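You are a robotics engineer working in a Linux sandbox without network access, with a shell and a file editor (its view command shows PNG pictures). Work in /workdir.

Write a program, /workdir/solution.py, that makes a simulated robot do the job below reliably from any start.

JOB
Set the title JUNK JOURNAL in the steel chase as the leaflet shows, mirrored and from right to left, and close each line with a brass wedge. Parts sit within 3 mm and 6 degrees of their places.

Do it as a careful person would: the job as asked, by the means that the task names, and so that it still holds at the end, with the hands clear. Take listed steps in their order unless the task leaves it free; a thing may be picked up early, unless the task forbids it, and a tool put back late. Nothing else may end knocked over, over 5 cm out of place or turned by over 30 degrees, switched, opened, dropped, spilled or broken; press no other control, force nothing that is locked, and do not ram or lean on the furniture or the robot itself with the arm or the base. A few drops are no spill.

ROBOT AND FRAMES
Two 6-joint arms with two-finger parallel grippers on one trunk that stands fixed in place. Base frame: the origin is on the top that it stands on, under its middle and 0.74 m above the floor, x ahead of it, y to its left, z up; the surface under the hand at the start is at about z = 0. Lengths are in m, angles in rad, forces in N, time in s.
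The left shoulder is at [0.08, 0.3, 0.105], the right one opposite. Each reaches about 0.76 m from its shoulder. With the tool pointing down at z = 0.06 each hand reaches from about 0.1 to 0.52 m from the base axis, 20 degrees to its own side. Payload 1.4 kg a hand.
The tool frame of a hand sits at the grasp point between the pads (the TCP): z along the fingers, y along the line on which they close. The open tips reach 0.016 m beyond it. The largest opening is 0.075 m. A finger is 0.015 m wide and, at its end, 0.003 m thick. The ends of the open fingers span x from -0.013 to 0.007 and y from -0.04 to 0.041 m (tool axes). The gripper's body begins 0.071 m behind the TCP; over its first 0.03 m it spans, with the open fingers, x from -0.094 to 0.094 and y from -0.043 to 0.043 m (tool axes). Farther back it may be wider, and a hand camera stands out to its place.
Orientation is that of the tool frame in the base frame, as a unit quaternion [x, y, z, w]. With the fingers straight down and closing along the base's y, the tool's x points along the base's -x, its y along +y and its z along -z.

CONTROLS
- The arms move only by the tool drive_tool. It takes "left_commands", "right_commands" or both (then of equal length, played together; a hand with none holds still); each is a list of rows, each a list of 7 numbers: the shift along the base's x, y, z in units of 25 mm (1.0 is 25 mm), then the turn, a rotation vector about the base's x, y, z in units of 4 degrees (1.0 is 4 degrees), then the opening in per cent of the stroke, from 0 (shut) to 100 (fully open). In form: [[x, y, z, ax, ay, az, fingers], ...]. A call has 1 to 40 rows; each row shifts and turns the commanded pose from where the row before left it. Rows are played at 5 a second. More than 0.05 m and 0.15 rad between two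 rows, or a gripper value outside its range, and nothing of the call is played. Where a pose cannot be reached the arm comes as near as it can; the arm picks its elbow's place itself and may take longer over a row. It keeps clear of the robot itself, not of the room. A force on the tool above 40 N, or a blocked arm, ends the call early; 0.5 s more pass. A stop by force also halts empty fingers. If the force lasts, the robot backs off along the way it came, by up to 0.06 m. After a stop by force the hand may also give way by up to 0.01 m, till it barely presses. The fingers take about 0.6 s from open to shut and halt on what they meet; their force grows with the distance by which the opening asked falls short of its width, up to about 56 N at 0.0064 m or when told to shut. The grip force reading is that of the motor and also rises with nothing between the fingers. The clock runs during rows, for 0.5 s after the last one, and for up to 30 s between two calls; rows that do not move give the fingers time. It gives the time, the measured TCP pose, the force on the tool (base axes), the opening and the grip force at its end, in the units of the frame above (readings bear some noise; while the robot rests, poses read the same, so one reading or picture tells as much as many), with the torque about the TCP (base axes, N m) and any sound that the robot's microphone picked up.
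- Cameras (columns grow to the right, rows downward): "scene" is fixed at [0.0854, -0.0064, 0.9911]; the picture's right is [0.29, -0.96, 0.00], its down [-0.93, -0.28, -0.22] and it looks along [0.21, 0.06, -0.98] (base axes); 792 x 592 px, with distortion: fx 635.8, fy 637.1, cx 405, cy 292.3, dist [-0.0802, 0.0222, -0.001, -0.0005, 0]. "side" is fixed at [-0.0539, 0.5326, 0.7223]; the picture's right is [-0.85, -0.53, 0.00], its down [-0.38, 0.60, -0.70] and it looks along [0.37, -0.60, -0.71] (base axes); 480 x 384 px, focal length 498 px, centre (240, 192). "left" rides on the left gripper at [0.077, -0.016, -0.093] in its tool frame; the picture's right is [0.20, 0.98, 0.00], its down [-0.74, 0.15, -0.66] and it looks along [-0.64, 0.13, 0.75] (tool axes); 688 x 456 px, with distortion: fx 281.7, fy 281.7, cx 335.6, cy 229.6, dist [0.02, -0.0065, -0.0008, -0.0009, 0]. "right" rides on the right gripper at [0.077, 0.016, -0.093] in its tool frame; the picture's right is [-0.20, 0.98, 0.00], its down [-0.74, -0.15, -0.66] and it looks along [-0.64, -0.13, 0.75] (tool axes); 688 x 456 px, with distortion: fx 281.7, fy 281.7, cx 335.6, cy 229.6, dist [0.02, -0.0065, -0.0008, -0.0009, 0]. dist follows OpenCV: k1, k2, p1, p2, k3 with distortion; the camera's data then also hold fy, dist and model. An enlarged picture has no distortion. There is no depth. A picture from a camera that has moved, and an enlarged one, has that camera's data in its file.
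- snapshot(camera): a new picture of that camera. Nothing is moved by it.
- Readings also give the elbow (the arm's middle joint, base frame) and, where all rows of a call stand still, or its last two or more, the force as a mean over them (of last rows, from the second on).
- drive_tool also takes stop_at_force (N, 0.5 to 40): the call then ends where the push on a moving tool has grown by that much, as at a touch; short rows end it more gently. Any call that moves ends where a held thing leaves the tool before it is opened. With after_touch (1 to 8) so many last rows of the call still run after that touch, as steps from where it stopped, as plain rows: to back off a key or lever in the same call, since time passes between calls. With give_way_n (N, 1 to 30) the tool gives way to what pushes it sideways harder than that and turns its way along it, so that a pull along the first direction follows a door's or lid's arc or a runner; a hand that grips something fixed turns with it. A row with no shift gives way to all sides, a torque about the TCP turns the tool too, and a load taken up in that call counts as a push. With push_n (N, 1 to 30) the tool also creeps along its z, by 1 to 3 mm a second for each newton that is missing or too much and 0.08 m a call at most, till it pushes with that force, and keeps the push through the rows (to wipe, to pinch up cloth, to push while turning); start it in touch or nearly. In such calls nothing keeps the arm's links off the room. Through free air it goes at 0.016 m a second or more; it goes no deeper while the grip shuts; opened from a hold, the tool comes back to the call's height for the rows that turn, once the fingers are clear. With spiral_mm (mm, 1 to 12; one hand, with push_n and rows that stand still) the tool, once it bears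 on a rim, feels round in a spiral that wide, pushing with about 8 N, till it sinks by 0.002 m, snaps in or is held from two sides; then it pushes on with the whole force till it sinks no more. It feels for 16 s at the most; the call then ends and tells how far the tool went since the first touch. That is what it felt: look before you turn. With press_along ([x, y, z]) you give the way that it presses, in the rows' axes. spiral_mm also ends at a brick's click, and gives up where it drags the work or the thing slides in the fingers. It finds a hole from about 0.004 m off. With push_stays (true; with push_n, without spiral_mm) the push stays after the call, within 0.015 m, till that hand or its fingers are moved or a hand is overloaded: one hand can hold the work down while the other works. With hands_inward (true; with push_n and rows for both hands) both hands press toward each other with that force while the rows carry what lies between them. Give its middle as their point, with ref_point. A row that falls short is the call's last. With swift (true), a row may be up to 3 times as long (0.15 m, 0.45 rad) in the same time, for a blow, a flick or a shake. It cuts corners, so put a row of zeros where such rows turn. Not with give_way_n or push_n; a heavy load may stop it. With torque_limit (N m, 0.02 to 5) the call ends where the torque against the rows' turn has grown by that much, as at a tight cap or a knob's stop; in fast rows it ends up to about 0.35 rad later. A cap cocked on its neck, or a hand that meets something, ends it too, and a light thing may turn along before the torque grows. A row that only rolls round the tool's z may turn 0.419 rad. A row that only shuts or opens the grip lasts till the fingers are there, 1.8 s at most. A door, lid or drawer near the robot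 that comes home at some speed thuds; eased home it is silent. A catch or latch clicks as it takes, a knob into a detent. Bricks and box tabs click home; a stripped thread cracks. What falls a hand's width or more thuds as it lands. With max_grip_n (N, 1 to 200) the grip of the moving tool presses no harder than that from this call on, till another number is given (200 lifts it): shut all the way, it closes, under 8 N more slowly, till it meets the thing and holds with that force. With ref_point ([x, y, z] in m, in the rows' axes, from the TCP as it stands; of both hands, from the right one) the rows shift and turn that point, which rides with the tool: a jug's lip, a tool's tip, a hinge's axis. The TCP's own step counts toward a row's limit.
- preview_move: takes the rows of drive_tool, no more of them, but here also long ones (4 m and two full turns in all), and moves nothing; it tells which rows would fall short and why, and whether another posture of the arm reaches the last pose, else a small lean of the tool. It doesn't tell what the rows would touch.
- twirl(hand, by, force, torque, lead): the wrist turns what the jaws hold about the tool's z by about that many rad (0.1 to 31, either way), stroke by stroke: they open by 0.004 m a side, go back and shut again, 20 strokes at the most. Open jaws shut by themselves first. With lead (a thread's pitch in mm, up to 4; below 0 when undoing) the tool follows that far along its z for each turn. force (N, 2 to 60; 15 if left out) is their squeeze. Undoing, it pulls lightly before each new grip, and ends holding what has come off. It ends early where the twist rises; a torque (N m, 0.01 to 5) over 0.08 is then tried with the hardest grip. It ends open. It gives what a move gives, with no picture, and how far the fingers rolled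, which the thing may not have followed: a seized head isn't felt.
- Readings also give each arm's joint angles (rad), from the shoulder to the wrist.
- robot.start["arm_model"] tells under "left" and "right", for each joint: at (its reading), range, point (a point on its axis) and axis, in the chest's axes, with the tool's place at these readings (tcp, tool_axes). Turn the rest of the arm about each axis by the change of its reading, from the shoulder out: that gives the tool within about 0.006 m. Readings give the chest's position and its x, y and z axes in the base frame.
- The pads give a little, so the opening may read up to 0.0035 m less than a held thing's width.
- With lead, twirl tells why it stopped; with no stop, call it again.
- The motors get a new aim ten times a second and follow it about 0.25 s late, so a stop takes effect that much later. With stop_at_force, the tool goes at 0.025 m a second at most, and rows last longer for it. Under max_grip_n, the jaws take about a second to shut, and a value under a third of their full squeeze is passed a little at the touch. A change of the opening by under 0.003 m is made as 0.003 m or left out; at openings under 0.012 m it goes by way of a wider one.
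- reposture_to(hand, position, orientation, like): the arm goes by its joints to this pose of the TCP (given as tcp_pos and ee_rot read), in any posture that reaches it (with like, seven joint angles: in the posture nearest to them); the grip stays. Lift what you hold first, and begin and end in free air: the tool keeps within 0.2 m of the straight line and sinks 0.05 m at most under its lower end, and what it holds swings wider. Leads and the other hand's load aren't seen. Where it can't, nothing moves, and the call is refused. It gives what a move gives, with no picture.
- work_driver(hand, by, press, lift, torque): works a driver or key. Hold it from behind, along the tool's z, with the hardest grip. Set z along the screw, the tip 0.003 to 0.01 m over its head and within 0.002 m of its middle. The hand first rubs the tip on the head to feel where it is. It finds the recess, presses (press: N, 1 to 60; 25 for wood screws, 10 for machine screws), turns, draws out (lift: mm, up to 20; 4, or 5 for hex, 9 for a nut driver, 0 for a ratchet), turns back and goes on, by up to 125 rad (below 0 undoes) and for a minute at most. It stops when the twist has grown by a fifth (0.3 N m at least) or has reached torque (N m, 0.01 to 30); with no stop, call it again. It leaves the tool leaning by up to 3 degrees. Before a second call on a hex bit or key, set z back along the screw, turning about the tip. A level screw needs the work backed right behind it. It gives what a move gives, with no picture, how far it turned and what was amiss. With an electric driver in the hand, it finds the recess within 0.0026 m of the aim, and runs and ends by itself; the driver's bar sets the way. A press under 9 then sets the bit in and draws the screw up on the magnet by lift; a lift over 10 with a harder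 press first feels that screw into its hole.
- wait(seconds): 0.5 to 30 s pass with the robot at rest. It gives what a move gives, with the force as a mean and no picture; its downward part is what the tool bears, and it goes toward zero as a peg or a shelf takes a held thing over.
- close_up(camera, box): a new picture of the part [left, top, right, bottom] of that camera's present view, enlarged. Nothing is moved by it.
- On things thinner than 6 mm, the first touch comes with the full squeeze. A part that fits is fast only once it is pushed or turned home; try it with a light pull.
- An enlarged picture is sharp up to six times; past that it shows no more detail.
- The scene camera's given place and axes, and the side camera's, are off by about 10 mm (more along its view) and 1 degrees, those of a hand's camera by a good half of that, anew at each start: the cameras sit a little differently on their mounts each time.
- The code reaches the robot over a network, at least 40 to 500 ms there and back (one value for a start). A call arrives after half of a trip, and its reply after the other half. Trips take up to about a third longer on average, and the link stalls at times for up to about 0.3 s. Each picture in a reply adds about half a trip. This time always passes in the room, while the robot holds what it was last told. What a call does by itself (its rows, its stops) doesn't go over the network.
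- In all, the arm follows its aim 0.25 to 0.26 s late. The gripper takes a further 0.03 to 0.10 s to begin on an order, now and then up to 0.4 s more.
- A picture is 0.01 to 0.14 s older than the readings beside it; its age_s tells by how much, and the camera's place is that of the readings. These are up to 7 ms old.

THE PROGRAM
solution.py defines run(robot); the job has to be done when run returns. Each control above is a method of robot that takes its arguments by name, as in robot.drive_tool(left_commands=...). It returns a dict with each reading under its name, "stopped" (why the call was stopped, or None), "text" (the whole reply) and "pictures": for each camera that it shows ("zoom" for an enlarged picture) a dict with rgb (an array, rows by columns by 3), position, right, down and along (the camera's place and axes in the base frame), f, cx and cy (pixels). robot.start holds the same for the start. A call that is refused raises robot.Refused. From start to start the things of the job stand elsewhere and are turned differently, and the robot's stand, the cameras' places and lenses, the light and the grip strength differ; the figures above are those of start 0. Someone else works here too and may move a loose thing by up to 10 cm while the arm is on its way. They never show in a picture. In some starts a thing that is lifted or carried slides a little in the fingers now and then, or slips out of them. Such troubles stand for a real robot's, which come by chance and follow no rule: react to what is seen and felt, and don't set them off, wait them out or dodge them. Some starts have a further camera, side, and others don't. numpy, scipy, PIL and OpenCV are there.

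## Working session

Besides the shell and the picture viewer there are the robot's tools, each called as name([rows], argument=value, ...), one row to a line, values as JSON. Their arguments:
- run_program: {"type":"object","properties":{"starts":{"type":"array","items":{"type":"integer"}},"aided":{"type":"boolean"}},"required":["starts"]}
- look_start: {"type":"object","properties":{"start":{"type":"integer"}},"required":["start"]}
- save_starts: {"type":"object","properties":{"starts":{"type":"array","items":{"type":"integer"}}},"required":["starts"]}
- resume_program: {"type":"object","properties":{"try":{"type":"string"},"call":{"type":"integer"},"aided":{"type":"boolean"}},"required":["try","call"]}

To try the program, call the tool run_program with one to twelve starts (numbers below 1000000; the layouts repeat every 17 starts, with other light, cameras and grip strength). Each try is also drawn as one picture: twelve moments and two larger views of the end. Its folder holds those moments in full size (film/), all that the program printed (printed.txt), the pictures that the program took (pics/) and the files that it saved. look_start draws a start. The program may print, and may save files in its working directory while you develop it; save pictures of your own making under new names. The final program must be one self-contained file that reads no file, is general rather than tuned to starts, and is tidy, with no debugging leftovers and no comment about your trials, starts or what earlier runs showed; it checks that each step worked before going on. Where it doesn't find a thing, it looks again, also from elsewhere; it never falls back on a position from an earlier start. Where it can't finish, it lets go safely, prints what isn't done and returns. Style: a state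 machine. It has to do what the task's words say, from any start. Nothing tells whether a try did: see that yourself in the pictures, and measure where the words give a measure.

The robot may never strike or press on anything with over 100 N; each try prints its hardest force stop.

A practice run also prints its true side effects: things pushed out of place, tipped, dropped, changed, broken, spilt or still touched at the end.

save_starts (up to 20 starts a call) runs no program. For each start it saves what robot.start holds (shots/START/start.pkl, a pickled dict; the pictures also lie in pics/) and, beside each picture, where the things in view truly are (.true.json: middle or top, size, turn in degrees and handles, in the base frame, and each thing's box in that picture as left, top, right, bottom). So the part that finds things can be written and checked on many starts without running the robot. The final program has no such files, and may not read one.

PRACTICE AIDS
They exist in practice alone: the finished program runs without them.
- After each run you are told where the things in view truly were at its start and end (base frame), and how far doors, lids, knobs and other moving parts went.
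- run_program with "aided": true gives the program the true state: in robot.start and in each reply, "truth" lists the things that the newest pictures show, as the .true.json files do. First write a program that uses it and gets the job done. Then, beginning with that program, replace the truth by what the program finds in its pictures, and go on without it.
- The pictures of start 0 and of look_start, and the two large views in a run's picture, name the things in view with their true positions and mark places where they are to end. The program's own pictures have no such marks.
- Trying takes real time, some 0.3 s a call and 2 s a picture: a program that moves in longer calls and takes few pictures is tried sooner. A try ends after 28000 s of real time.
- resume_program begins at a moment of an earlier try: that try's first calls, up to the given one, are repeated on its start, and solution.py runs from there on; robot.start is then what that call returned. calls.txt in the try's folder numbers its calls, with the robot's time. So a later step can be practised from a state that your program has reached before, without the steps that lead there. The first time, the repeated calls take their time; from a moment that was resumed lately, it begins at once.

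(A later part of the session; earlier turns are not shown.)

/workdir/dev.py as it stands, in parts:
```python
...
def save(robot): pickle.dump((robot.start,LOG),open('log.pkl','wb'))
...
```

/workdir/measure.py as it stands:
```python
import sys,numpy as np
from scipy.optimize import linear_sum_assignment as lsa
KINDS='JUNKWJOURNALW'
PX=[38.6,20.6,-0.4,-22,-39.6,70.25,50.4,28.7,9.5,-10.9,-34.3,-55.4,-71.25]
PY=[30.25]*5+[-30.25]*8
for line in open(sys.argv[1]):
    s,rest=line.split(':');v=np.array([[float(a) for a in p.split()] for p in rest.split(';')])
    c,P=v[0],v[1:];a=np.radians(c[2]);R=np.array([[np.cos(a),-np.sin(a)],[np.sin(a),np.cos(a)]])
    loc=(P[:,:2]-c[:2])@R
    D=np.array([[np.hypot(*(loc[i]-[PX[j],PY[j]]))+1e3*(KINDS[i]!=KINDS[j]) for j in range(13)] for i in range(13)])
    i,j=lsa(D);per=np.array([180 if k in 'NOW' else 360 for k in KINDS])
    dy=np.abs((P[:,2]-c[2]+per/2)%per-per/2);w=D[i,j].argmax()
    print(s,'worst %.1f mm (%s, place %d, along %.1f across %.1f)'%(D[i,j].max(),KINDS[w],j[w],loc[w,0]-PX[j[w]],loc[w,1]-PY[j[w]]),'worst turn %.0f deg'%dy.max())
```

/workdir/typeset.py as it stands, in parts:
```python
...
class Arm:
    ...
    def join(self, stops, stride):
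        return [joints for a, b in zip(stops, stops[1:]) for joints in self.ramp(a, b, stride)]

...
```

run_program(starts=[212,213,214,215,216,217,218,219,220,221,222,223])

```text
start 212: the program ran to its end; ended at 899 s after 524 calls; force stops 0; side effects: none; picture: runs/039_start212/film.png
truly, at the start (base frame, m): type chase middle [0.332, -0.027, 0.008], turned -89.0 degrees; letter j block middle [0.342, -0.201, 0.012], turned 11.0 degrees; letter u block middle [0.394, 0.233, 0.012], turned 81.0 degrees; letter n block middle [0.408, -0.198, 0.012], turned -74.0 degrees; letter k block middle [0.194, 0.147, 0.012], turned -113.0 degrees; brass wedge middle [0.098, -0.022, 0.011], turned -179.0 degrees; letter j block middle [0.429, 0.018, 0.012], turned -18.0 degrees; letter o block middle [0.427, -0.266, 0.012], turned -15.0 degrees; letter u block middle [0.229, -0.113, 0.012], turned -17.0 degrees; letter r block middle [0.433, 0.116, 0.012], turned -10.0 degrees; letter n block middle [0.302, 0.133, 0.012], turned -36.0 degrees; letter a block middle [0.159, -0.122, 0.012], turned 102.0 degrees; letter l block middle [0.194, 0.09, 0.012], turned 5.0 degrees; brass wedge middle [0.227, -0.2, 0.011], turned -166.0 degrees; purple ticket pack middle [0.207, 0.395, 0.007], turned -87.0 degrees; keeper bar middle [0.43, 0.58, 0.011], turned -88.0 degrees
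truly, at the end (base frame, m): type chase middle [0.332, -0.027, 0.008], turned -89.0 degrees; letter j block middle [0.304, -0.099, 0.019], turned -89.0 degrees; letter u block middle [0.303, -0.058, 0.019], turned -89.0 degrees; letter n block middle [0.362, -0.027, 0.019], turned -89.0 degrees; letter k block middle [0.362, -0.006, 0.019], turned -89.0 degrees; brass wedge middle [0.301, 0.043, 0.018], turned -89.0 degrees; letter j block middle [0.363, -0.066, 0.019], turned -89.0 degrees; letter o block middle [0.303, -0.079, 0.019], turned 91.0 degrees; letter u block middle [0.363, -0.048, 0.019], turned -89.0 degrees; letter r block middle [0.302, -0.039, 0.019], turned -89.0 degrees; letter n block middle [0.302, -0.019, 0.019], turned -89.0 degrees; letter a block middle [0.301, 0.004, 0.019], turned -89.0 degrees; letter l block middle [0.301, 0.026, 0.019], turned -88.0 degrees; brass wedge middle [0.362, 0.012, 0.018], turned -89.0 degrees; page rest middle [0.07, -0.562, 0.006], turned -90.0 degrees; music section middle [0.0, -0.562, 0.013], turned -89.0 degrees
approach: R isn't where it was seen
Both lines are set and wedged.

start 213: the program ran to its end; ended at 1409 s after 922 calls; force stops 0; side effects: none; picture: runs/039_start213/film.png
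truly, at the start (base frame, m): type chase middle [0.381, -0.413, 0.008], turned -88.0 degrees; letter j block middle [0.292, -0.636, 0.012], turned 50.0 degrees; letter u block middle [0.363, -0.565, 0.012], turned -89.0 degrees; letter n block middle [0.488, -0.582, 0.012], turned -55.0 degrees; letter k block middle [0.317, -0.234, 0.012], turned 16.0 degrees; brass wedge middle [0.212, -0.634, 0.011], turned -47.0 degrees; letter j block middle [0.278, -0.152, 0.012], turned -15.0 degrees; letter o block middle [0.3, -0.707, 0.012], turned -101.0 degrees; letter u block middle [0.494, -0.414, 0.012], turned -123.0 degrees; letter r block middle [0.501, -0.299, 0.012], turned 167.0 degrees; letter n block middle [0.205, -0.522, 0.012], turned -108.0 degrees; letter a block middle [0.256, -0.403, 0.012], turned -64.0 degrees; letter l block middle [0.467, -0.184, 0.012], turned -16.0 degrees; brass wedge middle [0.156, -0.585, 0.011], turned 59.0 degrees; orange ticket pack middle [0.257, 0.241, 0.007], turned -83.0 degrees; ticket rack middle [0.377, 0.13, 0.023], turned -90.0 degrees
truly, at the end (base frame, m): type chase middle [0.381, -0.413, 0.008], turned -88.0 degrees; letter j block middle [0.412, -0.451, 0.019], turned -88.0 degrees; letter u block middle [0.411, -0.433, 0.019], turned -88.0 degrees; letter n block middle [0.35, -0.405, 0.019], turned -88.0 degrees; letter k block middle [0.41, -0.391, 0.019], turned -88.0 degrees; brass wedge middle [0.41, -0.373, 0.018], turned 91.0 degrees; letter j block middle [0.353, -0.485, 0.019], turned -88.0 degrees; letter o block middle [0.352, -0.465, 0.019], turned -88.0 degrees; letter u block middle [0.352, -0.444, 0.019], turned -88.0 degrees; letter r block middle [0.351, -0.425, 0.019], turned -88.0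 degrees; letter n block middle [0.411, -0.412, 0.019], turned 92.0 degrees; letter a block middle [0.35, -0.381, 0.019], turned -88.0 degrees; letter l block middle [0.349, -0.361, 0.019], turned -89.0 degrees; brass wedge middle [0.348, -0.345, 0.018], turned 91.0 degrees; orange ticket pack middle [0.257, 0.241, 0.007], turned -83.0 degrees; marbled section middle [0.05, -0.924, 0.013], turned -89.0 degrees
approach: U isn't where it was seen
carry: stopped in row 6 (right hand): the held thing left the tool; the commanded pose is now the measured one
carry: stopped in row 18 (right hand): the held thing left the tool; the commanded pose is now the measured one
Both lines are set and wedged.

start 214: the program ran to its end; ended at 1178 s after 627 calls; force stops 0; side effects: none; picture: runs/039_start214/film.png
truly, at the start (base frame, m): type chase middle [0.366, 0.0, 0.008], turned -88.0 degrees; letter j block middle [0.172, -0.135, 0.012], turned -11.0 degrees; letter u block middle [0.467, 0.201, 0.012], turned 121.0 degrees; letter n block middle [0.491, -0.007, 0.012], turned -179.0 degrees; letter k block middle [0.501, -0.232, 0.012], turned 98.0 degrees; brass wedge middle [0.307, -0.171, 0.011], turned 7.0 degrees; letter j block middle [0.218, 0.086, 0.012], turned 87.0 degrees; letter o block middle [0.22, -0.101, 0.012], turned -168.0 degrees; letter u block middle [0.213, -0.041, 0.012], turned 74.0 degrees; letter r block middle [0.132, 0.165, 0.012], turned -77.0 degrees; letter n block middle [0.249, 0.034, 0.012], turned 92.0 degrees; letter a block middle [0.352, -0.177, 0.012], turned 111.0 degrees; letter l block middle [0.397, 0.235, 0.012], turned 143.0 degrees; brass wedge middle [0.399, -0.156, 0.011], turned 98.0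 degrees; purple ticket pack middle [0.257, 0.345, 0.007], turned -87.0 degrees; green ticket pack middle [0.257, 0.419, 0.007], turned -94.0 degrees
truly, at the end (base frame, m): type chase middle [0.366, 0.0, 0.008], turned -88.0 degrees; letter j block middle [0.397, -0.038, 0.019], turned -88.0 degrees; letter u block middle [0.337, -0.031, 0.019], turned -88.0 degrees; letter n block middle [0.335, 0.008, 0.019], turned 93.0 degrees; letter k block middle [0.395, 0.022, 0.019], turned -88.0 degrees; brass wedge middle [0.333, 0.07, 0.018], turned 92.0 degrees; letter j block middle [0.339, -0.072, 0.019], turned -88.0 degrees; letter o block middle [0.338, -0.053, 0.019], turned -88.0 degrees; letter u block middle [0.397, -0.02, 0.019], turned -88.0 degrees; letter r block middle [0.337, -0.012, 0.019], turned -88.0 degrees; letter n block middle [0.396, 0.0, 0.019], turned 92.0 degrees; letter a block middle [0.335, 0.032, 0.019], turned -88.0 degrees; letter l block middle [0.334, 0.053, 0.019], turned -88.0 degrees; brass wedge middle [0.394, 0.041, 0.018], turned 92.0 degrees; marbled section middle [0.05, -0.524, 0.013], turned -89.0 degrees; music section middle [0.05, -0.612, 0.013], turned -89.0 degrees
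lower: the part doesn't enter the slot
inspect: a part doesn't sit in its place
line_up: the part doesn't come in line with the slot
Both lines are set and wedged.

start 215: the program ran to its end; ended at 773 s after 431 calls; force stops 0; side effects: none; picture: runs/039_start215/film.png
truly, at the start (base frame, m): type chase middle [0.387, -0.312, 0.008], turned -87.0 degrees; letter j block middle [0.246, -0.602, 0.012], turned -96.0 degrees; letter u block middle [0.362, -0.481, 0.012], turned 140.0 degrees; letter n block middle [0.42, -0.489, 0.012], turned 92.0 degrees; letter k block middle [0.5, -0.308, 0.012], turned -100.0 degrees; brass wedge middle [0.163, -0.386, 0.011], turned 180.0 degrees; letter j block middle [0.233, -0.16, 0.012], turned 94.0 degrees; letter o block middle [0.239, -0.547, 0.012], turned 125.0 degrees; letter u block middle [0.254, -0.376, 0.012], turned -177.0 degrees; letter r block middle [0.393, -0.125, 0.012], turned 149.0 degrees; letter n block middle [0.265, -0.696, 0.012], turned 15.0 degrees; letter a block middle [0.283, -0.437, 0.012], turned -35.0 degrees; letter l block middle [0.441, -0.532, 0.012], turned 18.0 degrees; brass wedge middle [0.236, -0.493, 0.011], turned 116.0 degrees; ticket rack middle [0.377, 0.23, 0.023], turned -90.0 degrees; keeper bar middle [0.48, 0.23, 0.011], turned -88.0 degrees
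truly, at the end (base frame, m): type chase middle [0.387, -0.312, 0.008], turned -87.0 degrees; letter j block middle [0.36, -0.384, 0.019], turned -87.0 degrees; letter u block middle [0.359, -0.343, 0.019], turned -87.0 degrees; letter n block middle [0.417, -0.311, 0.019], turned 93.0 degrees; letter k block middle [0.417, -0.29, 0.019], turned -87.0 degrees; brass wedge middle [0.354, -0.244, 0.018], turned -87.0 degrees; letter j block middle [0.419, -0.35, 0.019], turned -87.0 degrees; letter o block middle [0.359, -0.365, 0.019], turned 93.0 degrees; letter u block middle [0.418, -0.332, 0.019], turned -87.0 degrees; letter r block middle [0.358, -0.324, 0.019], turned -87.0 degrees; letter n block middle [0.357, -0.304, 0.019], turned -87.0 degrees; letter a block middle [0.356, -0.281, 0.019], turned -87.0 degrees; letter l block middle [0.355, -0.26, 0.019], turned -88.0 degrees; brass wedge middle [0.415, -0.272, 0.018], turned -88.0 degrees; orange ticket pack middle [0.257, 0.341, 0.007], turned -83.0 degrees; marbled section middle [0.05, -0.824, 0.013], turned -89.0 degrees
Both lines are set and wedged.

start 216: the program ran to its end; ended at 1079 s after 545 calls; force stops 0; side effects: none; picture: runs/039_start216/film.png
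truly, at the start (base frame, m): type chase middle [0.353, 0.062, 0.008], turned -77.0 degrees; letter j block middle [0.328, -0.294, 0.012], turned -43.0 degrees; letter u block middle [0.171, 0.213, 0.012], turned 74.0 degrees; letter n block middle [0.454, -0.255, 0.012], turned -174.0 degrees; letter k block middle [0.463, -0.162, 0.012], turned 47.0 degrees; brass wedge middle [0.082, -0.146, 0.011], turned -38.0 degrees; letter j block middle [0.31, 0.237, 0.012], turned 167.0 degrees; letter o block middle [0.49, -0.02, 0.012], turned 164.0 degrees; letter u block middle [0.487, 0.093, 0.012], turned 77.0 degrees; letter r block middle [0.244, 0.249, 0.012], turned 75.0 degrees; letter n block middle [0.499, -0.079, 0.012], turned -123.0 degrees; letter a block middle [0.378, -0.199, 0.012], turned 145.0 degrees; letter l block middle [0.506, 0.249, 0.012], turned -75.0 degrees; brass wedge middle [0.267, -0.195, 0.011], turned -121.0 degrees; purple ticket pack middle [0.257, 0.395, 0.007], turned -87.0 degrees; green ticket pack middle [0.257, 0.469, 0.007], turned -94.0 degrees
truly, at the end (base frame, m): type chase middle [0.353, 0.062, 0.008], turned -77.0 degrees; letter j block middle [0.34, -0.014, 0.019], turned -77.0 degrees; letter u block middle [0.387, 0.048, 0.019], turned -77.0 degrees; letter n block middle [0.321, 0.064, 0.019], turned -77.0 degrees; letter k block middle [0.377, 0.089, 0.019], turned -77.0 degrees; brass wedge middle [0.373, 0.107, 0.018], turned -77.0 degrees; letter j block middle [0.391, 0.031, 0.019], turned -77.0 degrees; letter o block middle [0.336, 0.005, 0.019], turned 103.0 degrees; letter u block middle [0.331, 0.026, 0.019], turned -77.0 degrees; letter r block middle [0.326, 0.045, 0.019], turned -77.0 degrees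; letter n block middle [0.382, 0.068, 0.019], turned -77.0 degrees; letter a block middle [0.316, 0.087, 0.019], turned -77.0 degrees; letter l block middle [0.312, 0.107, 0.019], turned -77.0 degrees; brass wedge middle [0.308, 0.123, 0.018], turned -77.0 degrees; music section middle [0.05, -0.562, 0.013], turned -89.0 degrees; page rest middle [0.12, -0.562, 0.006], turned -90.0 degrees
Both lines are set and wedged.

start 217: the program ran to its end; ended at 1301 s after 687 calls; force stops 0; side effects: none; picture: runs/039_start217/film.png
truly, at the start (base frame, m): type chase middle [0.389, -0.005, 0.008], turned 1.0 degrees; letter j block middle [0.337, -0.097, 0.012], turned -110.0 degrees; letter u block middle [0.257, 0.198, 0.012], turned -135.0 degrees; letter n block middle [0.29, -0.33, 0.012], turned -140.0 degrees; letter k block middle [0.337, 0.221, 0.012], turned -10.0 degrees; brass wedge middle [0.402, -0.379, 0.011], turned -115.0 degrees; letter j block middle [0.166, 0.041, 0.012], turned 155.0 degrees; letter o block middle [0.354, -0.214, 0.012], turned -158.0 degrees; letter u block middle [0.308, 0.151, 0.012], turned -87.0 degrees; letter r block middle [0.364, 0.1, 0.012], turned -124.0 degrees; letter n block middle [0.233, -0.088, 0.012], turned 155.0 degrees; letter a block middle [0.145, -0.1, 0.012], turned -132.0 degrees; letter l block middle [0.29, -0.141, 0.012], turned -15.0 degrees; brass wedge middle [0.445, -0.139, 0.011], turned -112.0 degrees; purple ticket pack middle [0.257, 0.295, 0.007], turned -87.0 degrees; green ticket pack middle [0.257, 0.369, 0.007], turned -94.0 degrees
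truly, at the end (base frame, m): type chase middle [0.389, -0.005, 0.008], turned 1.0 degrees; letter j block middle [0.428, 0.026, 0.019], turned 1.0 degrees; letter u block middle [0.42, -0.035, 0.019], turned 1.0 degrees; letter n block middle [0.38, -0.035, 0.019], turned -179.0 degrees; letter k block middle [0.368, 0.025, 0.019], turned 1.0 degrees; brass wedge middle [0.318, -0.036, 0.018], turned -179.0 degrees; letter j block middle [0.461, -0.033, 0.019], turned 1.0 degrees; letter o block middle [0.441, -0.034, 0.019], turned -179.0 degrees; letter u block middle [0.41, 0.026, 0.019], turned 1.0 degrees; letter r block middle [0.4, -0.035, 0.019], turned 1.0 degrees; letter n block middle [0.389, 0.026, 0.019], turned -179.0 degrees; letter a block middle [0.356, -0.036, 0.019], turned 1.0 degrees; letter l block middle [0.335, -0.035, 0.019], turned 0.0 degrees; brass wedge middle [0.349, 0.025, 0.018], turned -179.0 degrees; marbled section middle [0.05, -0.574, 0.013], turned -89.0 degrees; moth section middle [0.19, -0.574, 0.013], turned -91.0 degrees
carry: stopped in row 13 (right hand): the held thing left the tool; the commanded pose is now the measured one
approach: U isn't where it was seen
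Both lines are set and wedged.

start 218: the program ran to its end; ended at 948 s after 484 calls; force stops 0; side effects: none; picture: runs/039_start218/film.png
truly, at the start (base frame, m): type chase middle [0.38, -0.331, 0.008], turned -87.0 degrees; letter j block middle [0.239, -0.5, 0.012], turned 6.0 degrees; letter u block middle [0.488, -0.342, 0.012], turned -178.0 degrees; letter n block middle [0.346, -0.557, 0.012], turned 82.0 degrees; letter k block middle [0.215, -0.158, 0.012], turned -174.0 degrees; brass wedge middle [0.277, -0.54, 0.011], turned -29.0 degrees; letter j block middle [0.496, -0.237, 0.012], turned 137.0 degrees; letter o block middle [0.46, -0.126, 0.012], turned -3.0 degrees; letter u block middle [0.106, -0.12, 0.012], turned -124.0 degrees; letter r block middle [0.245, -0.232, 0.012], turned 81.0 degrees; letter n block middle [0.155, -0.481, 0.012], turned -80.0 degrees; letter a block middle [0.262, -0.356, 0.012], turned 68.0 degrees; letter l block middle [0.196, -0.057, 0.012], turned -157.0 degrees; brass wedge middle [0.22, -0.439, 0.011], turned -179.0 degrees; ticket rack middle [0.377, 0.23, 0.023], turned -90.0 degrees; keeper bar middle [0.48, 0.23, 0.011], turned -88.0 degrees
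truly, at the end (base frame, m): type chase middle [0.38, -0.331, 0.008], turned -87.0 degrees; letter j block middle [0.354, -0.403, 0.019], turned -87.0 degrees; letter u block middle [0.352, -0.362, 0.019], turned -87.0 degrees; letter n block middle [0.41, -0.33, 0.019], turned -87.0 degrees; letter k block middle [0.409, -0.308, 0.019], turned -87.0 degrees; brass wedge middle [0.346, -0.261, 0.018], turned 93.0 degrees; letter j block middle [0.412, -0.368, 0.019], turned -87.0 degrees; letter o block middle [0.352, -0.383, 0.019], turned -87.0 degrees; letter u block middle [0.411, -0.35, 0.019], turned -87.0 degrees; letter r block middle [0.351, -0.343, 0.019], turned -87.0 degrees; letter n block middle [0.35, -0.323, 0.019], turned 93.0 degrees; letter a block middle [0.348, -0.3, 0.019], turned -87.0 degrees; letter l block middle [0.347, -0.279, 0.019], turned -87.0 degrees; brass wedge middle [0.408, -0.29, 0.018], turned -87.0 degrees; orange ticket pack middle [0.257, 0.341, 0.007], turned -83.0 degrees; marbled section middle [0.05, -0.824, 0.013], turned -89.0 degrees
approach: L isn't where it was seen
Both lines are set and wedged.

start 219: the program ran to its end; ended at 2504 s after 1118 calls; force stops 0; side effects: none; picture: runs/039_start219/film.png
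truly, at the start (base frame, m): type chase middle [0.383, 0.0, 0.008], turned -92.0 degrees; letter j block middle [0.412, -0.265, 0.012], turned 71.0 degrees; letter u block middle [0.242, 0.134, 0.012], turned 167.0 degrees; letter n block middle [0.231, -0.047, 0.012], turned 22.0 degrees; letter k block middle [0.298, 0.143, 0.012], turned -57.0 degrees; brass wedge middle [0.192, -0.18, 0.011], turned -49.0 degrees; letter j block middle [0.396, 0.169, 0.012], turned 132.0 degrees; letter o block middle [0.191, 0.046, 0.012], turned -164.0 degrees; letter u block middle [0.459, 0.253, 0.012], turned 14.0 degrees; letter r block middle [0.38, 0.233, 0.012], turned -24.0 degrees; letter n block middle [0.498, -0.037, 0.012], turned 57.0 degrees; letter a block middle [0.203, -0.099, 0.012], turned 81.0 degrees; letter l block middle [0.49, -0.125, 0.012], turned 147.0 degrees; brass wedge middle [0.279, -0.184, 0.011], turned 73.0 degrees; purple ticket pack middle [0.257, 0.395, 0.007], turned -87.0 degrees; green ticket pack middle [0.257, 0.469, 0.007], turned -94.0 degrees
truly, at the end (base frame, m): type chase middle [0.383, 0.0, 0.008], turned -92.0 degrees; letter j block middle [0.411, -0.04, 0.019], turned -92.0 degrees; letter u block middle [0.352, -0.028, 0.019], turned -92.0 degrees; letter n block middle [0.413, -0.002, 0.019], turned 88.0 degrees; letter k block middle [0.414, 0.02, 0.019], turned -92.0 degrees; brass wedge middle [0.356, 0.072, 0.018], turned -93.0 degrees; letter j block middle [0.35, -0.07, 0.019], turned -92.0 degrees; letter o block middle [0.351, -0.05, 0.019], turned -92.0 degrees; letter u block middle [0.412, -0.023, 0.019], turned -92.0 degrees; letter r block middle [0.353, -0.009, 0.019], turned -93.0 degrees; letter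 n block middle [0.354, 0.011, 0.019], turned 88.0 degrees; letter a block middle [0.355, 0.035, 0.019], turned -92.0 degrees; letter l block middle [0.356, 0.056, 0.019], turned -93.0 degrees; brass wedge middle [0.414, 0.039, 0.018], turned 87.0 degrees; music section middle [0.05, -0.562, 0.013], turned -89.0 degrees; page rest middle [0.12, -0.562, 0.006], turned -90.0 degrees
inspect: a part doesn't sit in its place
Both lines are set and wedged.

start 220: the program ran to its end; ended at 839 s after 500 calls; force stops 0; side effects: none; picture: runs/039_start220/film.png
truly, at the start (base frame, m): type chase middle [0.394, -0.02, 0.008], turned -96.0 degrees; letter j block middle [0.389, -0.263, 0.012], turned 162.0 degrees; letter u block middle [0.233, 0.096, 0.012], turned -98.0 degrees; letter n block middle [0.35, -0.229, 0.012], turned 1.0 degrees; letter k block middle [0.247, 0.003, 0.012], turned 161.0 degrees; brass wedge middle [0.291, -0.138, 0.011], turned 36.0 degrees; letter j block middle [0.347, 0.148, 0.012], turned -47.0 degrees; letter o block middle [0.266, -0.073, 0.012], turned -161.0 degrees; letter u block middle [0.49, 0.206, 0.012], turned 60.0 degrees; letter r block middle [0.355, 0.284, 0.012], turned 17.0 degrees; letter n block middle [0.307, -0.291, 0.012], turned -158.0 degrees; letter a block middle [0.504, -0.069, 0.012], turned 52.0 degrees; letter l block middle [0.222, 0.055, 0.012], turned -77.0 degrees; brass wedge middle [0.247, -0.205, 0.011], turned 12.0 degrees; purple ticket pack middle [0.257, 0.345, 0.007], turned -87.0 degrees; green ticket pack middle [0.257, 0.419, 0.007], turned -94.0 degrees
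truly, at the end (base frame, m): type chase middle [0.394, -0.02, 0.008], turned -96.0 degrees; letter j block middle [0.419, -0.062, 0.019], turned -96.0 degrees; letter u block middle [0.421, -0.044, 0.019], turned -96.0 degrees; letter n block middle [0.365, -0.007, 0.019], turned 84.0 degrees; letter k block middle [0.426, -0.003, 0.019], turned -96.0 degrees; brass wedge middle [0.427, 0.015, 0.018], turned 84.0 degrees; letter j block middle [0.356, -0.087, 0.019], turned -96.0 degrees; letter o block middle [0.358, -0.068, 0.019], turned -96.0 degrees; letter u block middle [0.361, -0.046, 0.019], turned -96.0 degrees; letter r block middle [0.363, -0.028, 0.019], turned -96.0 degrees; letter n block middle [0.424, -0.024, 0.019], turned -96.0 degrees; letter a block middle [0.367, 0.016, 0.019], turned -96.0 degrees; letter l block middle [0.37, 0.036, 0.019], turned -96.0 degrees; brass wedge middle [0.371, 0.052, 0.018], turned 83.0 degrees; marbled section middle [0.05, -0.524, 0.013], turned -89.0 degrees; music section middle [0.05, -0.612, 0.013], turned -89.0 degrees
lower: the part doesn't enter the slot
Both lines are set and wedged.

start 221: the program ran to its end; ended at 1208 s after 625 calls; force stops 0; side effects: none; picture: runs/039_start221/film.png
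truly, at the start (base frame, m): type chase middle [0.361, 0.056, 0.008], turned 1.0 degrees; letter j block middle [0.373, -0.313, 0.012], turned -57.0 degrees; letter u block middle [0.355, 0.183, 0.012], turned -147.0 degrees; letter n block middle [0.397, -0.059, 0.012], turned -43.0 degrees; letter k block middle [0.31, 0.289, 0.012], turned -47.0 degrees; brass wedge middle [0.179, -0.142, 0.011], turned 94.0 degrees; letter j block middle [0.21, 0.116, 0.012], turned 79.0 degrees; letter o block middle [0.373, -0.217, 0.012], turned 9.0 degrees; letter u block middle [0.203, -0.023, 0.012], turned 81.0 degrees; letter r block middle [0.261, 0.28, 0.012], turned 139.0 degrees; letter n block middle [0.503, 0.004, 0.012], turned 144.0 degrees; letter a block middle [0.455, -0.064, 0.012], turned 63.0 degrees; letter l block middle [0.488, -0.143, 0.012], turned 89.0 degrees; brass wedge middle [0.269, -0.196, 0.011], turned -58.0 degrees; purple ticket pack middle [0.257, 0.345, 0.007], turned -87.0 degrees; green ticket pack middle [0.257, 0.419, 0.007], turned -94.0 degrees
truly, at the end (base frame, m): type chase middle [0.361, 0.056, 0.008], turned 1.0 degrees; letter j block middle [0.4, 0.087, 0.019], turned 1.0 degrees; letter u block middle [0.391, 0.026, 0.019], turned 1.0 degrees; letter n block middle [0.361, 0.086, 0.019], turned 1.0 degrees; letter k block middle [0.34, 0.086, 0.019], turned 1.0 degrees; brass wedge middle [0.291, 0.025, 0.018], turned -180.0 degrees; letter j block middle [0.432, 0.027, 0.019], turned 1.0 degrees; letter o block middle [0.413, 0.027, 0.019], turned 1.0 degrees; letter u block middle [0.382, 0.087, 0.019], turned 1.0 degrees; letter r block middle [0.372, 0.026, 0.019], turned 1.0 degrees; letter n block middle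 [0.352, 0.026, 0.019], turned -179.0 degrees; letter a block middle [0.329, 0.026, 0.019], turned 1.0 degrees; letter l block middle [0.308, 0.025, 0.019], turned 1.0 degrees; brass wedge middle [0.322, 0.085, 0.018], turned 1.0 degrees; marbled section middle [0.05, -0.524, 0.013], turned -89.0 degrees; music section middle [0.05, -0.612, 0.013], turned -89.0 degrees
grasp: the fingers don't come down beside J
inspect: a part doesn't sit in its place
Both lines are set and wedged.

start 222: the program ran to its end; ended at 994 s after 572 calls; force stops 0; side effects: none; picture: runs/039_start222/film.png
truly, at the start (base frame, m): type chase middle [0.401, 0.037, 0.008], turned 172.0 degrees; letter j block middle [0.183, 0.096, 0.012], turned -50.0 degrees; letter u block middle [0.22, 0.244, 0.012], turned 68.0 degrees; letter n block middle [0.19, -0.157, 0.012], turned -13.0 degrees; letter k block middle [0.437, 0.269, 0.012], turned 79.0 degrees; brass wedge middle [0.376, -0.217, 0.011], turned 25.0 degrees; letter j block middle [0.294, 0.174, 0.012], turned -176.0 degrees; letter o block middle [0.308, -0.159, 0.012], turned 127.0 degrees; letter u block middle [0.429, 0.176, 0.012], turned 74.0 degrees; letter r block middle [0.297, 0.267, 0.012], turned 66.0 degrees; letter n block middle [0.476, 0.166, 0.012], turned -163.0 degrees; letter a block middle [0.399, -0.147, 0.012], turned -18.0 degrees; letter l block middle [0.187, 0.012, 0.012], turned 114.0 degrees; brass wedge middle [0.286, -0.269, 0.011], turned 64.0 degrees; purple ticket pack middle [0.257, 0.395, 0.007], turned -87.0 degrees; green ticket pack middle [0.257, 0.469, 0.007], turned -94.0 degrees
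truly, at the end (base frame, m): type chase middle [0.401, 0.037, 0.008], turned 172.0 degrees; letter j block middle [0.335, 0.077, 0.019], turned 172.0 degrees; letter u block middle [0.376, 0.071, 0.019], turned 172.0 degrees; letter n block middle [0.397, 0.008, 0.019], turned -8.0 degrees; letter k block middle [0.418, 0.005, 0.019], turned 172.0 degrees; brass wedge middle [0.435, 0.003, 0.018], turned -8.0 degrees; letter j block middle [0.358, 0.013, 0.019], turned 172.0 degrees; letter o block middle [0.355, 0.074, 0.019], turned 172.0 degrees; letter u block middle [0.376, 0.011, 0.019], turned 172.0 degrees; letter r block middle [0.395, 0.068, 0.019], turned 172.0 degrees; letter n block middle [0.415, 0.066, 0.019], turned 172.0 degrees; letter a block middle [0.438, 0.063, 0.019], turned 172.0 degrees; letter l block middle [0.461, 0.059, 0.019], turned 172.0 degrees; brass wedge middle [0.477, 0.057, 0.018], turned -8.0 degrees; music section middle [0.05, -0.562, 0.013], turned -89.0 degrees; page rest middle [0.12, -0.562, 0.006], turned -90.0 degrees
approach: R isn't where it was seen
inspect: a part doesn't sit in its place
Both lines are set and wedged.

start 223: the program ran to its end; ended at 731 s after 423 calls; force stops 0; side effects: none; picture: runs/039_start223/film.png
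truly, at the start (base frame, m): type chase middle [0.378, -0.223, 0.008], turned -89.0 degrees; letter j block middle [0.277, -0.26, 0.012], turned -45.0 degrees; letter u block middle [0.234, -0.176, 0.012], turned -39.0 degrees; letter n block middle [0.434, -0.491, 0.012], turned 15.0 degrees; letter k block middle [0.492, -0.256, 0.012], turned -56.0 degrees; brass wedge middle [0.259, -0.471, 0.011], turned 136.0 degrees; letter j block middle [0.148, 0.053, 0.012], turned -94.0 degrees; letter o block middle [0.335, -0.449, 0.012], turned -59.0 degrees; letter u block middle [0.204, -0.421, 0.012], turned 120.0 degrees; letter r block middle [0.155, -0.101, 0.012], turned -46.0 degrees; letter n block middle [0.476, -0.327, 0.012], turned 169.0 degrees; letter a block middle [0.451, -0.432, 0.012], turned -145.0 degrees; letter l block middle [0.473, -0.203, 0.012], turned 54.0 degrees; brass wedge middle [0.305, -0.369, 0.011], turned 24.0 degrees; ticket rack middle [0.377, 0.33, 0.023], turned -90.0 degrees; keeper bar middle [0.48, 0.33, 0.011], turned -88.0 degrees
truly, at the end (base frame, m): type chase middle [0.378, -0.223, 0.008], turned -89.0 degrees; letter j block middle [0.35, -0.295, 0.019], turned -89.0 degrees; letter u block middle [0.408, -0.244, 0.019], turned -89.0 degrees; letter n block middle [0.408, -0.223, 0.019], turned 91.0 degrees; letter k block middle [0.407, -0.202, 0.019], turned -89.0 degrees; brass wedge middle [0.347, -0.152, 0.018], turned -89.0 degrees; letter j block middle [0.409, -0.262, 0.019], turned -89.0 degrees; letter o block middle [0.349, -0.275, 0.019], turned -89.0 degrees; letter u block middle [0.348, -0.254, 0.019], turned -89.0 degrees; letter r block middle [0.348, -0.235, 0.019], turned -89.0 degrees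; letter n block middle [0.347, -0.214, 0.019], turned 91.0 degrees; letter a block middle [0.347, -0.19, 0.019], turned -89.0 degrees; letter l block middle [0.347, -0.169, 0.019], turned -89.0 degrees; brass wedge middle [0.407, -0.184, 0.018], turned 91.0 degrees; marbled section middle [0.05, -0.724, 0.013], turned -89.0 degrees; orange ticket pack middle [0.257, 0.441, 0.007], turned -83.0 degrees
approach: O isn't where it was seen
Both lines are set and wedged.
```

```bash
cd /workdir && cat > e039.txt <<'EOF'
212:332 -27 -89;304 -99 -89;303 -58 -89;362 -27 -89;362 -6 -89;301 43 -89;363 -66 -89;303 -79 91;363 -48 -89;302 -39 -89;302 -19 -89;301 4 -89;301 26 -88;362 12 -89
213:381 -413 -88;412 -451 -88;411 -433 -88;350 -405 -88;410 -391 -88;410 -373 91;353 -485 -88;352 -465 -88;352 -444 -88;351 -425 -88;411 -412 92;350 -381 -88;349 -361 -89;348 -345 91
214:366 0 -88;397 -38 -88;337 -31 -88;335 8 93;395 22 -88;333 70 92;339 -72 -88;338 -53 -88;397 -20 -88;337 -12 -88;396 0 92;335 32 -88;334 53 -88;394 41 92
215:387 -312 -87;360 -384 -87;359 -343 -87;417 -311 93;417 -290 -87;354 -244 -87;419 -350 -87;359 -365 93;418 -332 -87;358 -324 -87;357 -304 -87;356 -281 -87;355 -260 -88;415 -272 -88
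216:353 62 -77;340 -14 -77;387 48 -77;321 64 -77;377 89 -77;373 107 -77;391 31 -77;336 5 103;331 26 -77;326 45 -77;382 68 -77;316 87 -77;312 107 -77;308 123 -77
217:389 -5 1;428 26 1;420 -35 1;380 -35 -179;368 25 1;318 -36 -179;461 -33 1;441 -34 -179;410 26 1;400 -35 1;389 26 -179;356 -36 1;335 -35 0;349 25 -179
218:380 -331 -87;354 -403 -87;352 -362 -87;410 -330 -87;409 -308 -87;346 -261 93;412 -368 -87;352 -383 -87;411 -350 -87;351 -343 -87;350 -323 93;348 -300 -87;347 -279 -87;408 -290 -87
219:383 0 -92;411 -40 -92;352 -28 -92;413 -2 88;414 20 -92;356 72 -93;350 -70 -92;351 -50 -92;412 -23 -92;353 -9 -93;354 11 88;355 35 -92;356 56 -93;414 39 87
220:394 -20 -96;419 -62 -96;421 -44 -96;365 -7 84;426 -3 -96;427 15 84;356 -87 -96;358 -68 -96;361 -46 -96;363 -28 -96;424 -24 -96;367 16 -96;370 36 -96;371 52 83
221:361 56 1;400 87 1;391 26 1;361 86 1;340 86 1;291 25 -180;432 27 1;413 27 1;382 87 1;372 26 1;352 26 -179;329 26 1;308 25 1;322 85 1
222:401 37 172;335 77 172;376 71 172;397 8 -8;418 5 172;435 3 -8;358 13 172;355 74 172;376 11 172;395 68 172;415 66 172;438 63 172;461 59 172;477 57 -8
223:378 -223 -89;350 -295 -89;408 -244 -89;408 -223 91;407 -202 -89;347 -152 -89;409 -262 -89;349 -275 -89;348 -254 -89;348 -235 -89;347 -214 91;347 -190 -89;347 -169 -89;407 -184 91
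EOF
python measure.py e039.txt; echo; python measure.py e037.txt; md5sum solution.py; ls runs/039_start219 runs/039_start219/film
```

```text
212 worst 2.8 mm (A, place 10, along 2.8 across -0.2) worst turn 1 deg
213 worst 2.3 mm (L, place 11, along 2.3 across 0.1) worst turn 1 deg
214 worst 1.9 mm (N, place 9, along 1.8 across -0.5) worst turn 1 deg
215 worst 2.1 mm (L, place 11, along 1.8 across 1.0) worst turn 1 deg
216 worst 2.4 mm (L, place 11, along 2.3 across 0.4) worst turn 0 deg
217 worst 1.8 mm (U, place 7, along 1.8 across -0.3) worst turn 1 deg
218 worst 1.7 mm (L, place 11, along 1.7 across 0.0) worst turn 0 deg
219 worst 1.5 mm (U, place 1, along 1.4 across -0.5) worst turn 1 deg
220 worst 2.3 mm (L, place 11, along 2.2 across 0.5) worst turn 1 deg
221 worst 2.0 mm (A, place 10, along 1.8 across 0.8) worst turn 1 deg
222 worst 1.8 mm (W, place 4, along 1.2 across -1.3) worst turn 0 deg
223 worst 2.0 mm (R, place 8, along 2.0 across 0.0) worst turn 0 deg

200 worst 2.2 mm (R, place 8, along 2.0 across 1.0) worst turn 0 deg
201 worst 1.7 mm (L, place 11, along 1.7 across 0.0) worst turn 0 deg
202 worst 1.7 mm (R, place 8, along 1.5 across 0.6) worst turn 1 deg
203 worst 2.3 mm (L, place 11, along 2.2 across 0.5) worst turn 1 deg
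204 worst 2.0 mm (A, place 10, along 1.8 across 0.8) worst turn 0 deg
205 worst 1.2 mm (A, place 10, along 1.1 across 0.3) worst turn 0 deg
206 worst 2.0 mm (R, place 8, along 2.0 across 0.0) worst turn 0 deg
207 worst 2.3 mm (L, place 11, along 1.9 across 1.3) worst turn 1 deg
208 worst 1.7 mm (A, place 10, along 1.7 across -0.2) worst turn 0 deg
209 worst 2.3 mm (L, place 11, along 2.3 across 0.1) worst turn 0 deg
210 worst 2.1 mm (L, place 11, along 1.9 across -0.7) worst turn 0 deg
211 worst 1.9 mm (L, place 11, along 1.9 across 0.2) worst turn 1 deg
d11d0bea86d5b27fa4941e05a7a5ff05  solution.py
runs/039_start219:
calls.txt
film
film.png
pics
printed.txt
solution.py

runs/039_start219/film:
00_0s.png
01_67s.png
02_115s.png
03_217s.png
04_427s.png
05_674s.png
06_844s.png
07_1139s.png
08_1497s.png
09_1946s.png
10_2159s.png
11_2504s.png
```

View /workdir/runs/039_start219/film.png

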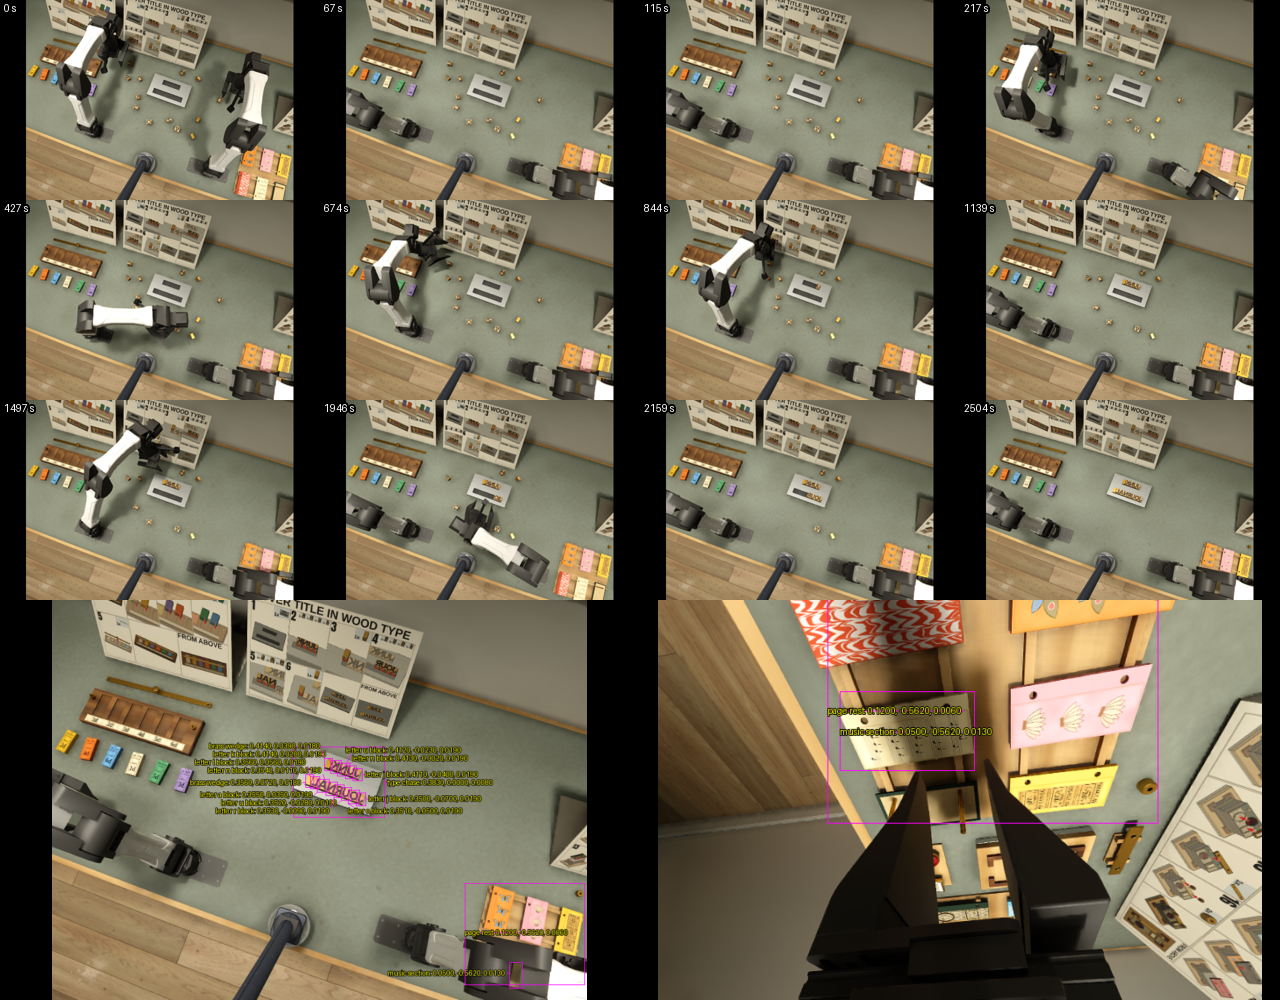

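View /workdir/runs/039_start213/film.png

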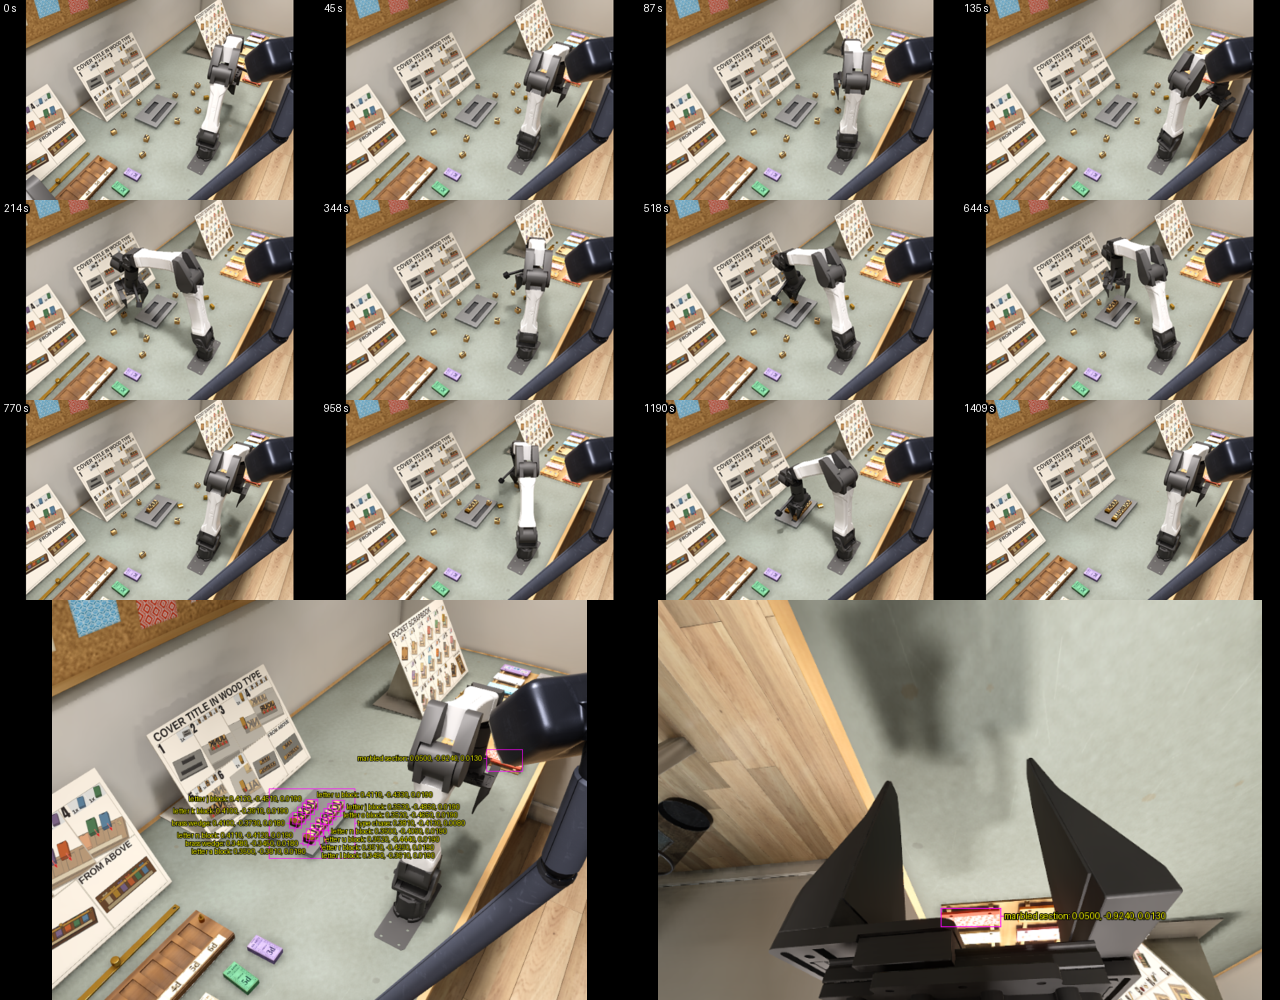

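```bash
cd /workdir && cat > stat039.py <<'EOF'
import numpy as np
from scipy.optimize import linear_sum_assignment as lsa
KINDS='JUNKWJOURNALW'
PX=np.array([38.6,20.6,-0.4,-22,-39.6,70.25,50.4,28.7,9.5,-10.9,-34.3,-55.4,-71.25])
PY=np.array([30.25]*5+[-30.25]*8)
rows={}
for f in ('e037.txt','e039.txt'):
    for line in open(f):
        s,rest=line.split(':');v=np.array([[float(a) for a in p.split()] for p in rest.split(';')])
        c,P=v[0],v[1:];a=np.radians(c[2]);R=np.array([[np.cos(a),-np.sin(a)],[np.sin(a),np.cos(a)]])
        loc=(P[:,:2]-c[:2])@R
        D=np.array([[np.hypot(*(loc[i]-[PX[j],PY[j]]))+1e3*(KINDS[i]!=KINDS[j]) for j in range(13)] for i in range(13)])
        i,j=lsa(D);e=np.zeros(13);e[j]=loc[i,0]-PX[j];rows[s]=e
E=np.array(list(rows.values()))
np.set_printoptions(precision=1,suppress=True,linewidth=150)
print('    ','    '.join(KINDS));print('mean',E.mean(0));print('sd  ',E.std(0));print('max ',E.max(0));print('min ',E.min(0));print('212 ',rows['212'])
EOF
python stat039.py
for s in 212 213 217 219 222; do ls runs/039_start$s/pics | grep -i zoom | grep png | tail -1; done
python - <<'EOF'
import glob
from PIL import Image
ims=[]
for s in (212,213,217,219,221,222):
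    f=sorted(glob.glob(f'/workdir/runs/039_start{s}/pics/*zoom*.png'))
    if f: ims.append(Image.open(f[-1]).convert('RGB').resize((560,372)))
print(len(ims))
M=Image.new('RGB',(1680,744))
for k,im in enumerate(ims): M.paste(im,((k%3)*560,(k//3)*372))
M.save('/workdir/ends039.png')
EOF
grep -l "left the tool" runs/037_*/printed.txt runs/039_*/printed.txt | xargs grep -c "left the tool"; echo; cat runs/037_*/printed.txt runs/039_*/printed.txt | sed -E 's/row [0-9]+/row N/; s/approach: [A-Z] /approach: X /' | sort | uniq -c | sort -rn
```

```text
     J    U    N    K    W    J    O    U    R    N    A    L    W
mean [0.6 0.7 0.9 1.1 0.6 0.6 0.8 1.1 1.2 1.4 1.5 1.5 0.5]
sd   [0.4 0.4 0.4 0.5 0.7 0.4 0.4 0.5 0.4 0.3 0.5 0.8 0.9]
max  [1.5 1.4 1.4 1.7 1.4 1.3 1.6 1.8 2.  2.4 2.8 2.3 2.1]
min  [-0.1 -0.1 -0.1 -0.5 -0.9  0.2  0.1  0.4  0.5  0.9  0.3 -1.  -1.2]
212  [0.9 0.9 0.9 1.5 1.1 1.3 1.1 1.8 2.  2.4 2.8 1.9 0.7]
572_zoom.png
979_zoom.png
742_zoom.png
998_zoom.png
622_zoom.png
6
runs/037_start203/printed.txt:2
runs/039_start213/printed.txt:2
runs/039_start217/printed.txt:1

     24 Both lines are set and wedged.
      9 approach: X isn't where it was seen
      7 inspect: a part doesn't sit in its place
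      5 lower: the part doesn't enter the slot
      4 carry: stopped in row N (right hand): the held thing left the tool; the commanded pose is now the measured one
      3 lower: the part has shifted in the fingers
      2 slide_home: the part doesn't go home
      1 slide_home: the part has shifted in the fingers
      1 line_up: the part doesn't come in line with the slot
      1 grasp: the fingers don't come down beside J
      1 carry: stopped in row N (left hand): the held thing left the tool; the commanded pose is now the measured one
```

View /workdir/ends039.png

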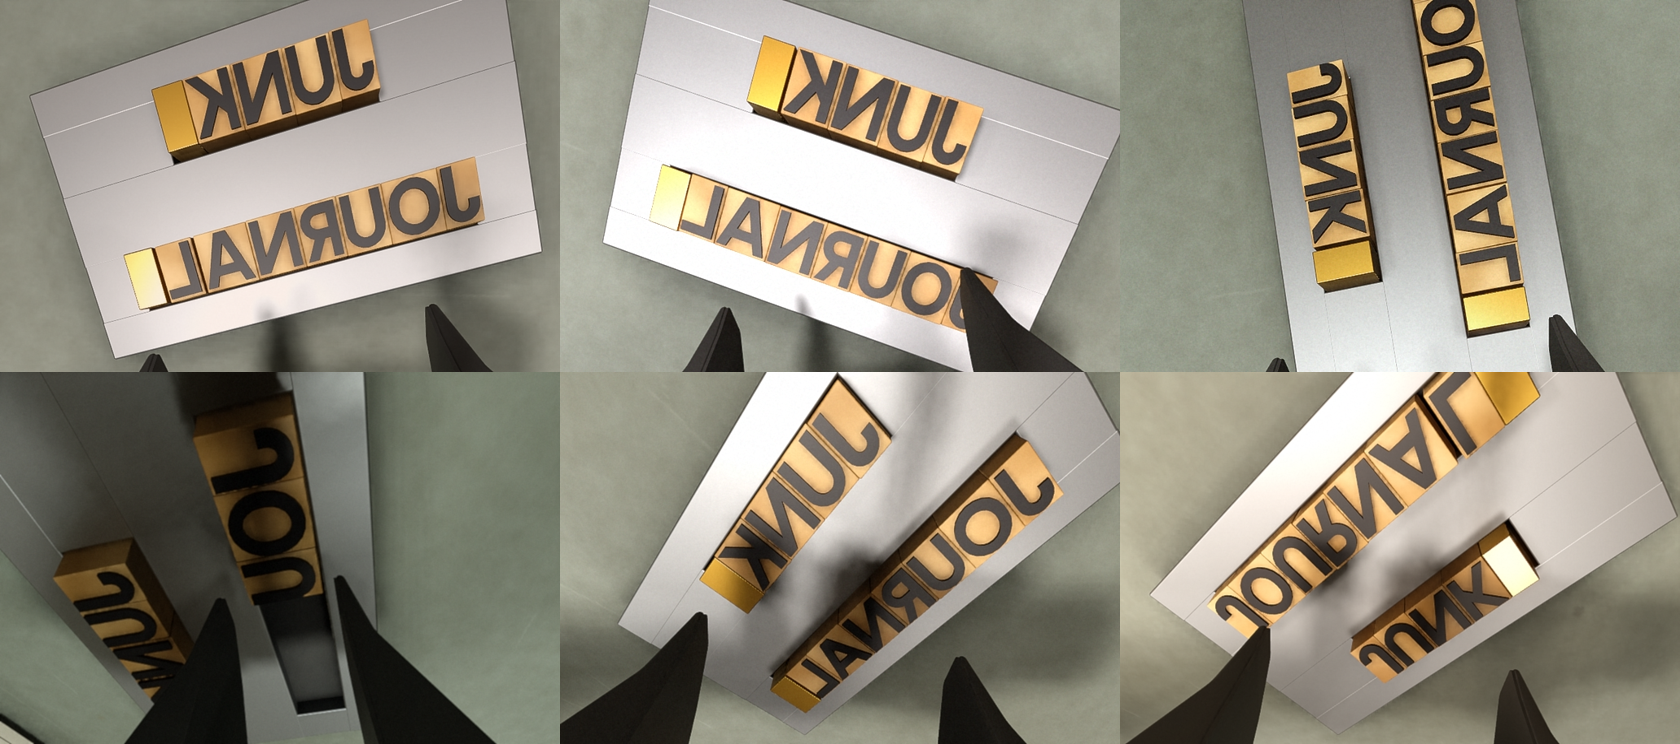

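```bash
cd /workdir && f=$(ls runs/039_start219/pics | grep zoom.png | sort -n | tail -1) && echo $f && cp runs/039_start219/pics/$f end219.png && cmp solution.py runs/039_start219/solution.py && echo "solution.py is the file that was run"; grep -nE "open\(|pickle|truth|import os" solution.py
```

```text
1184_zoom.png
solution.py is the file that was run
```

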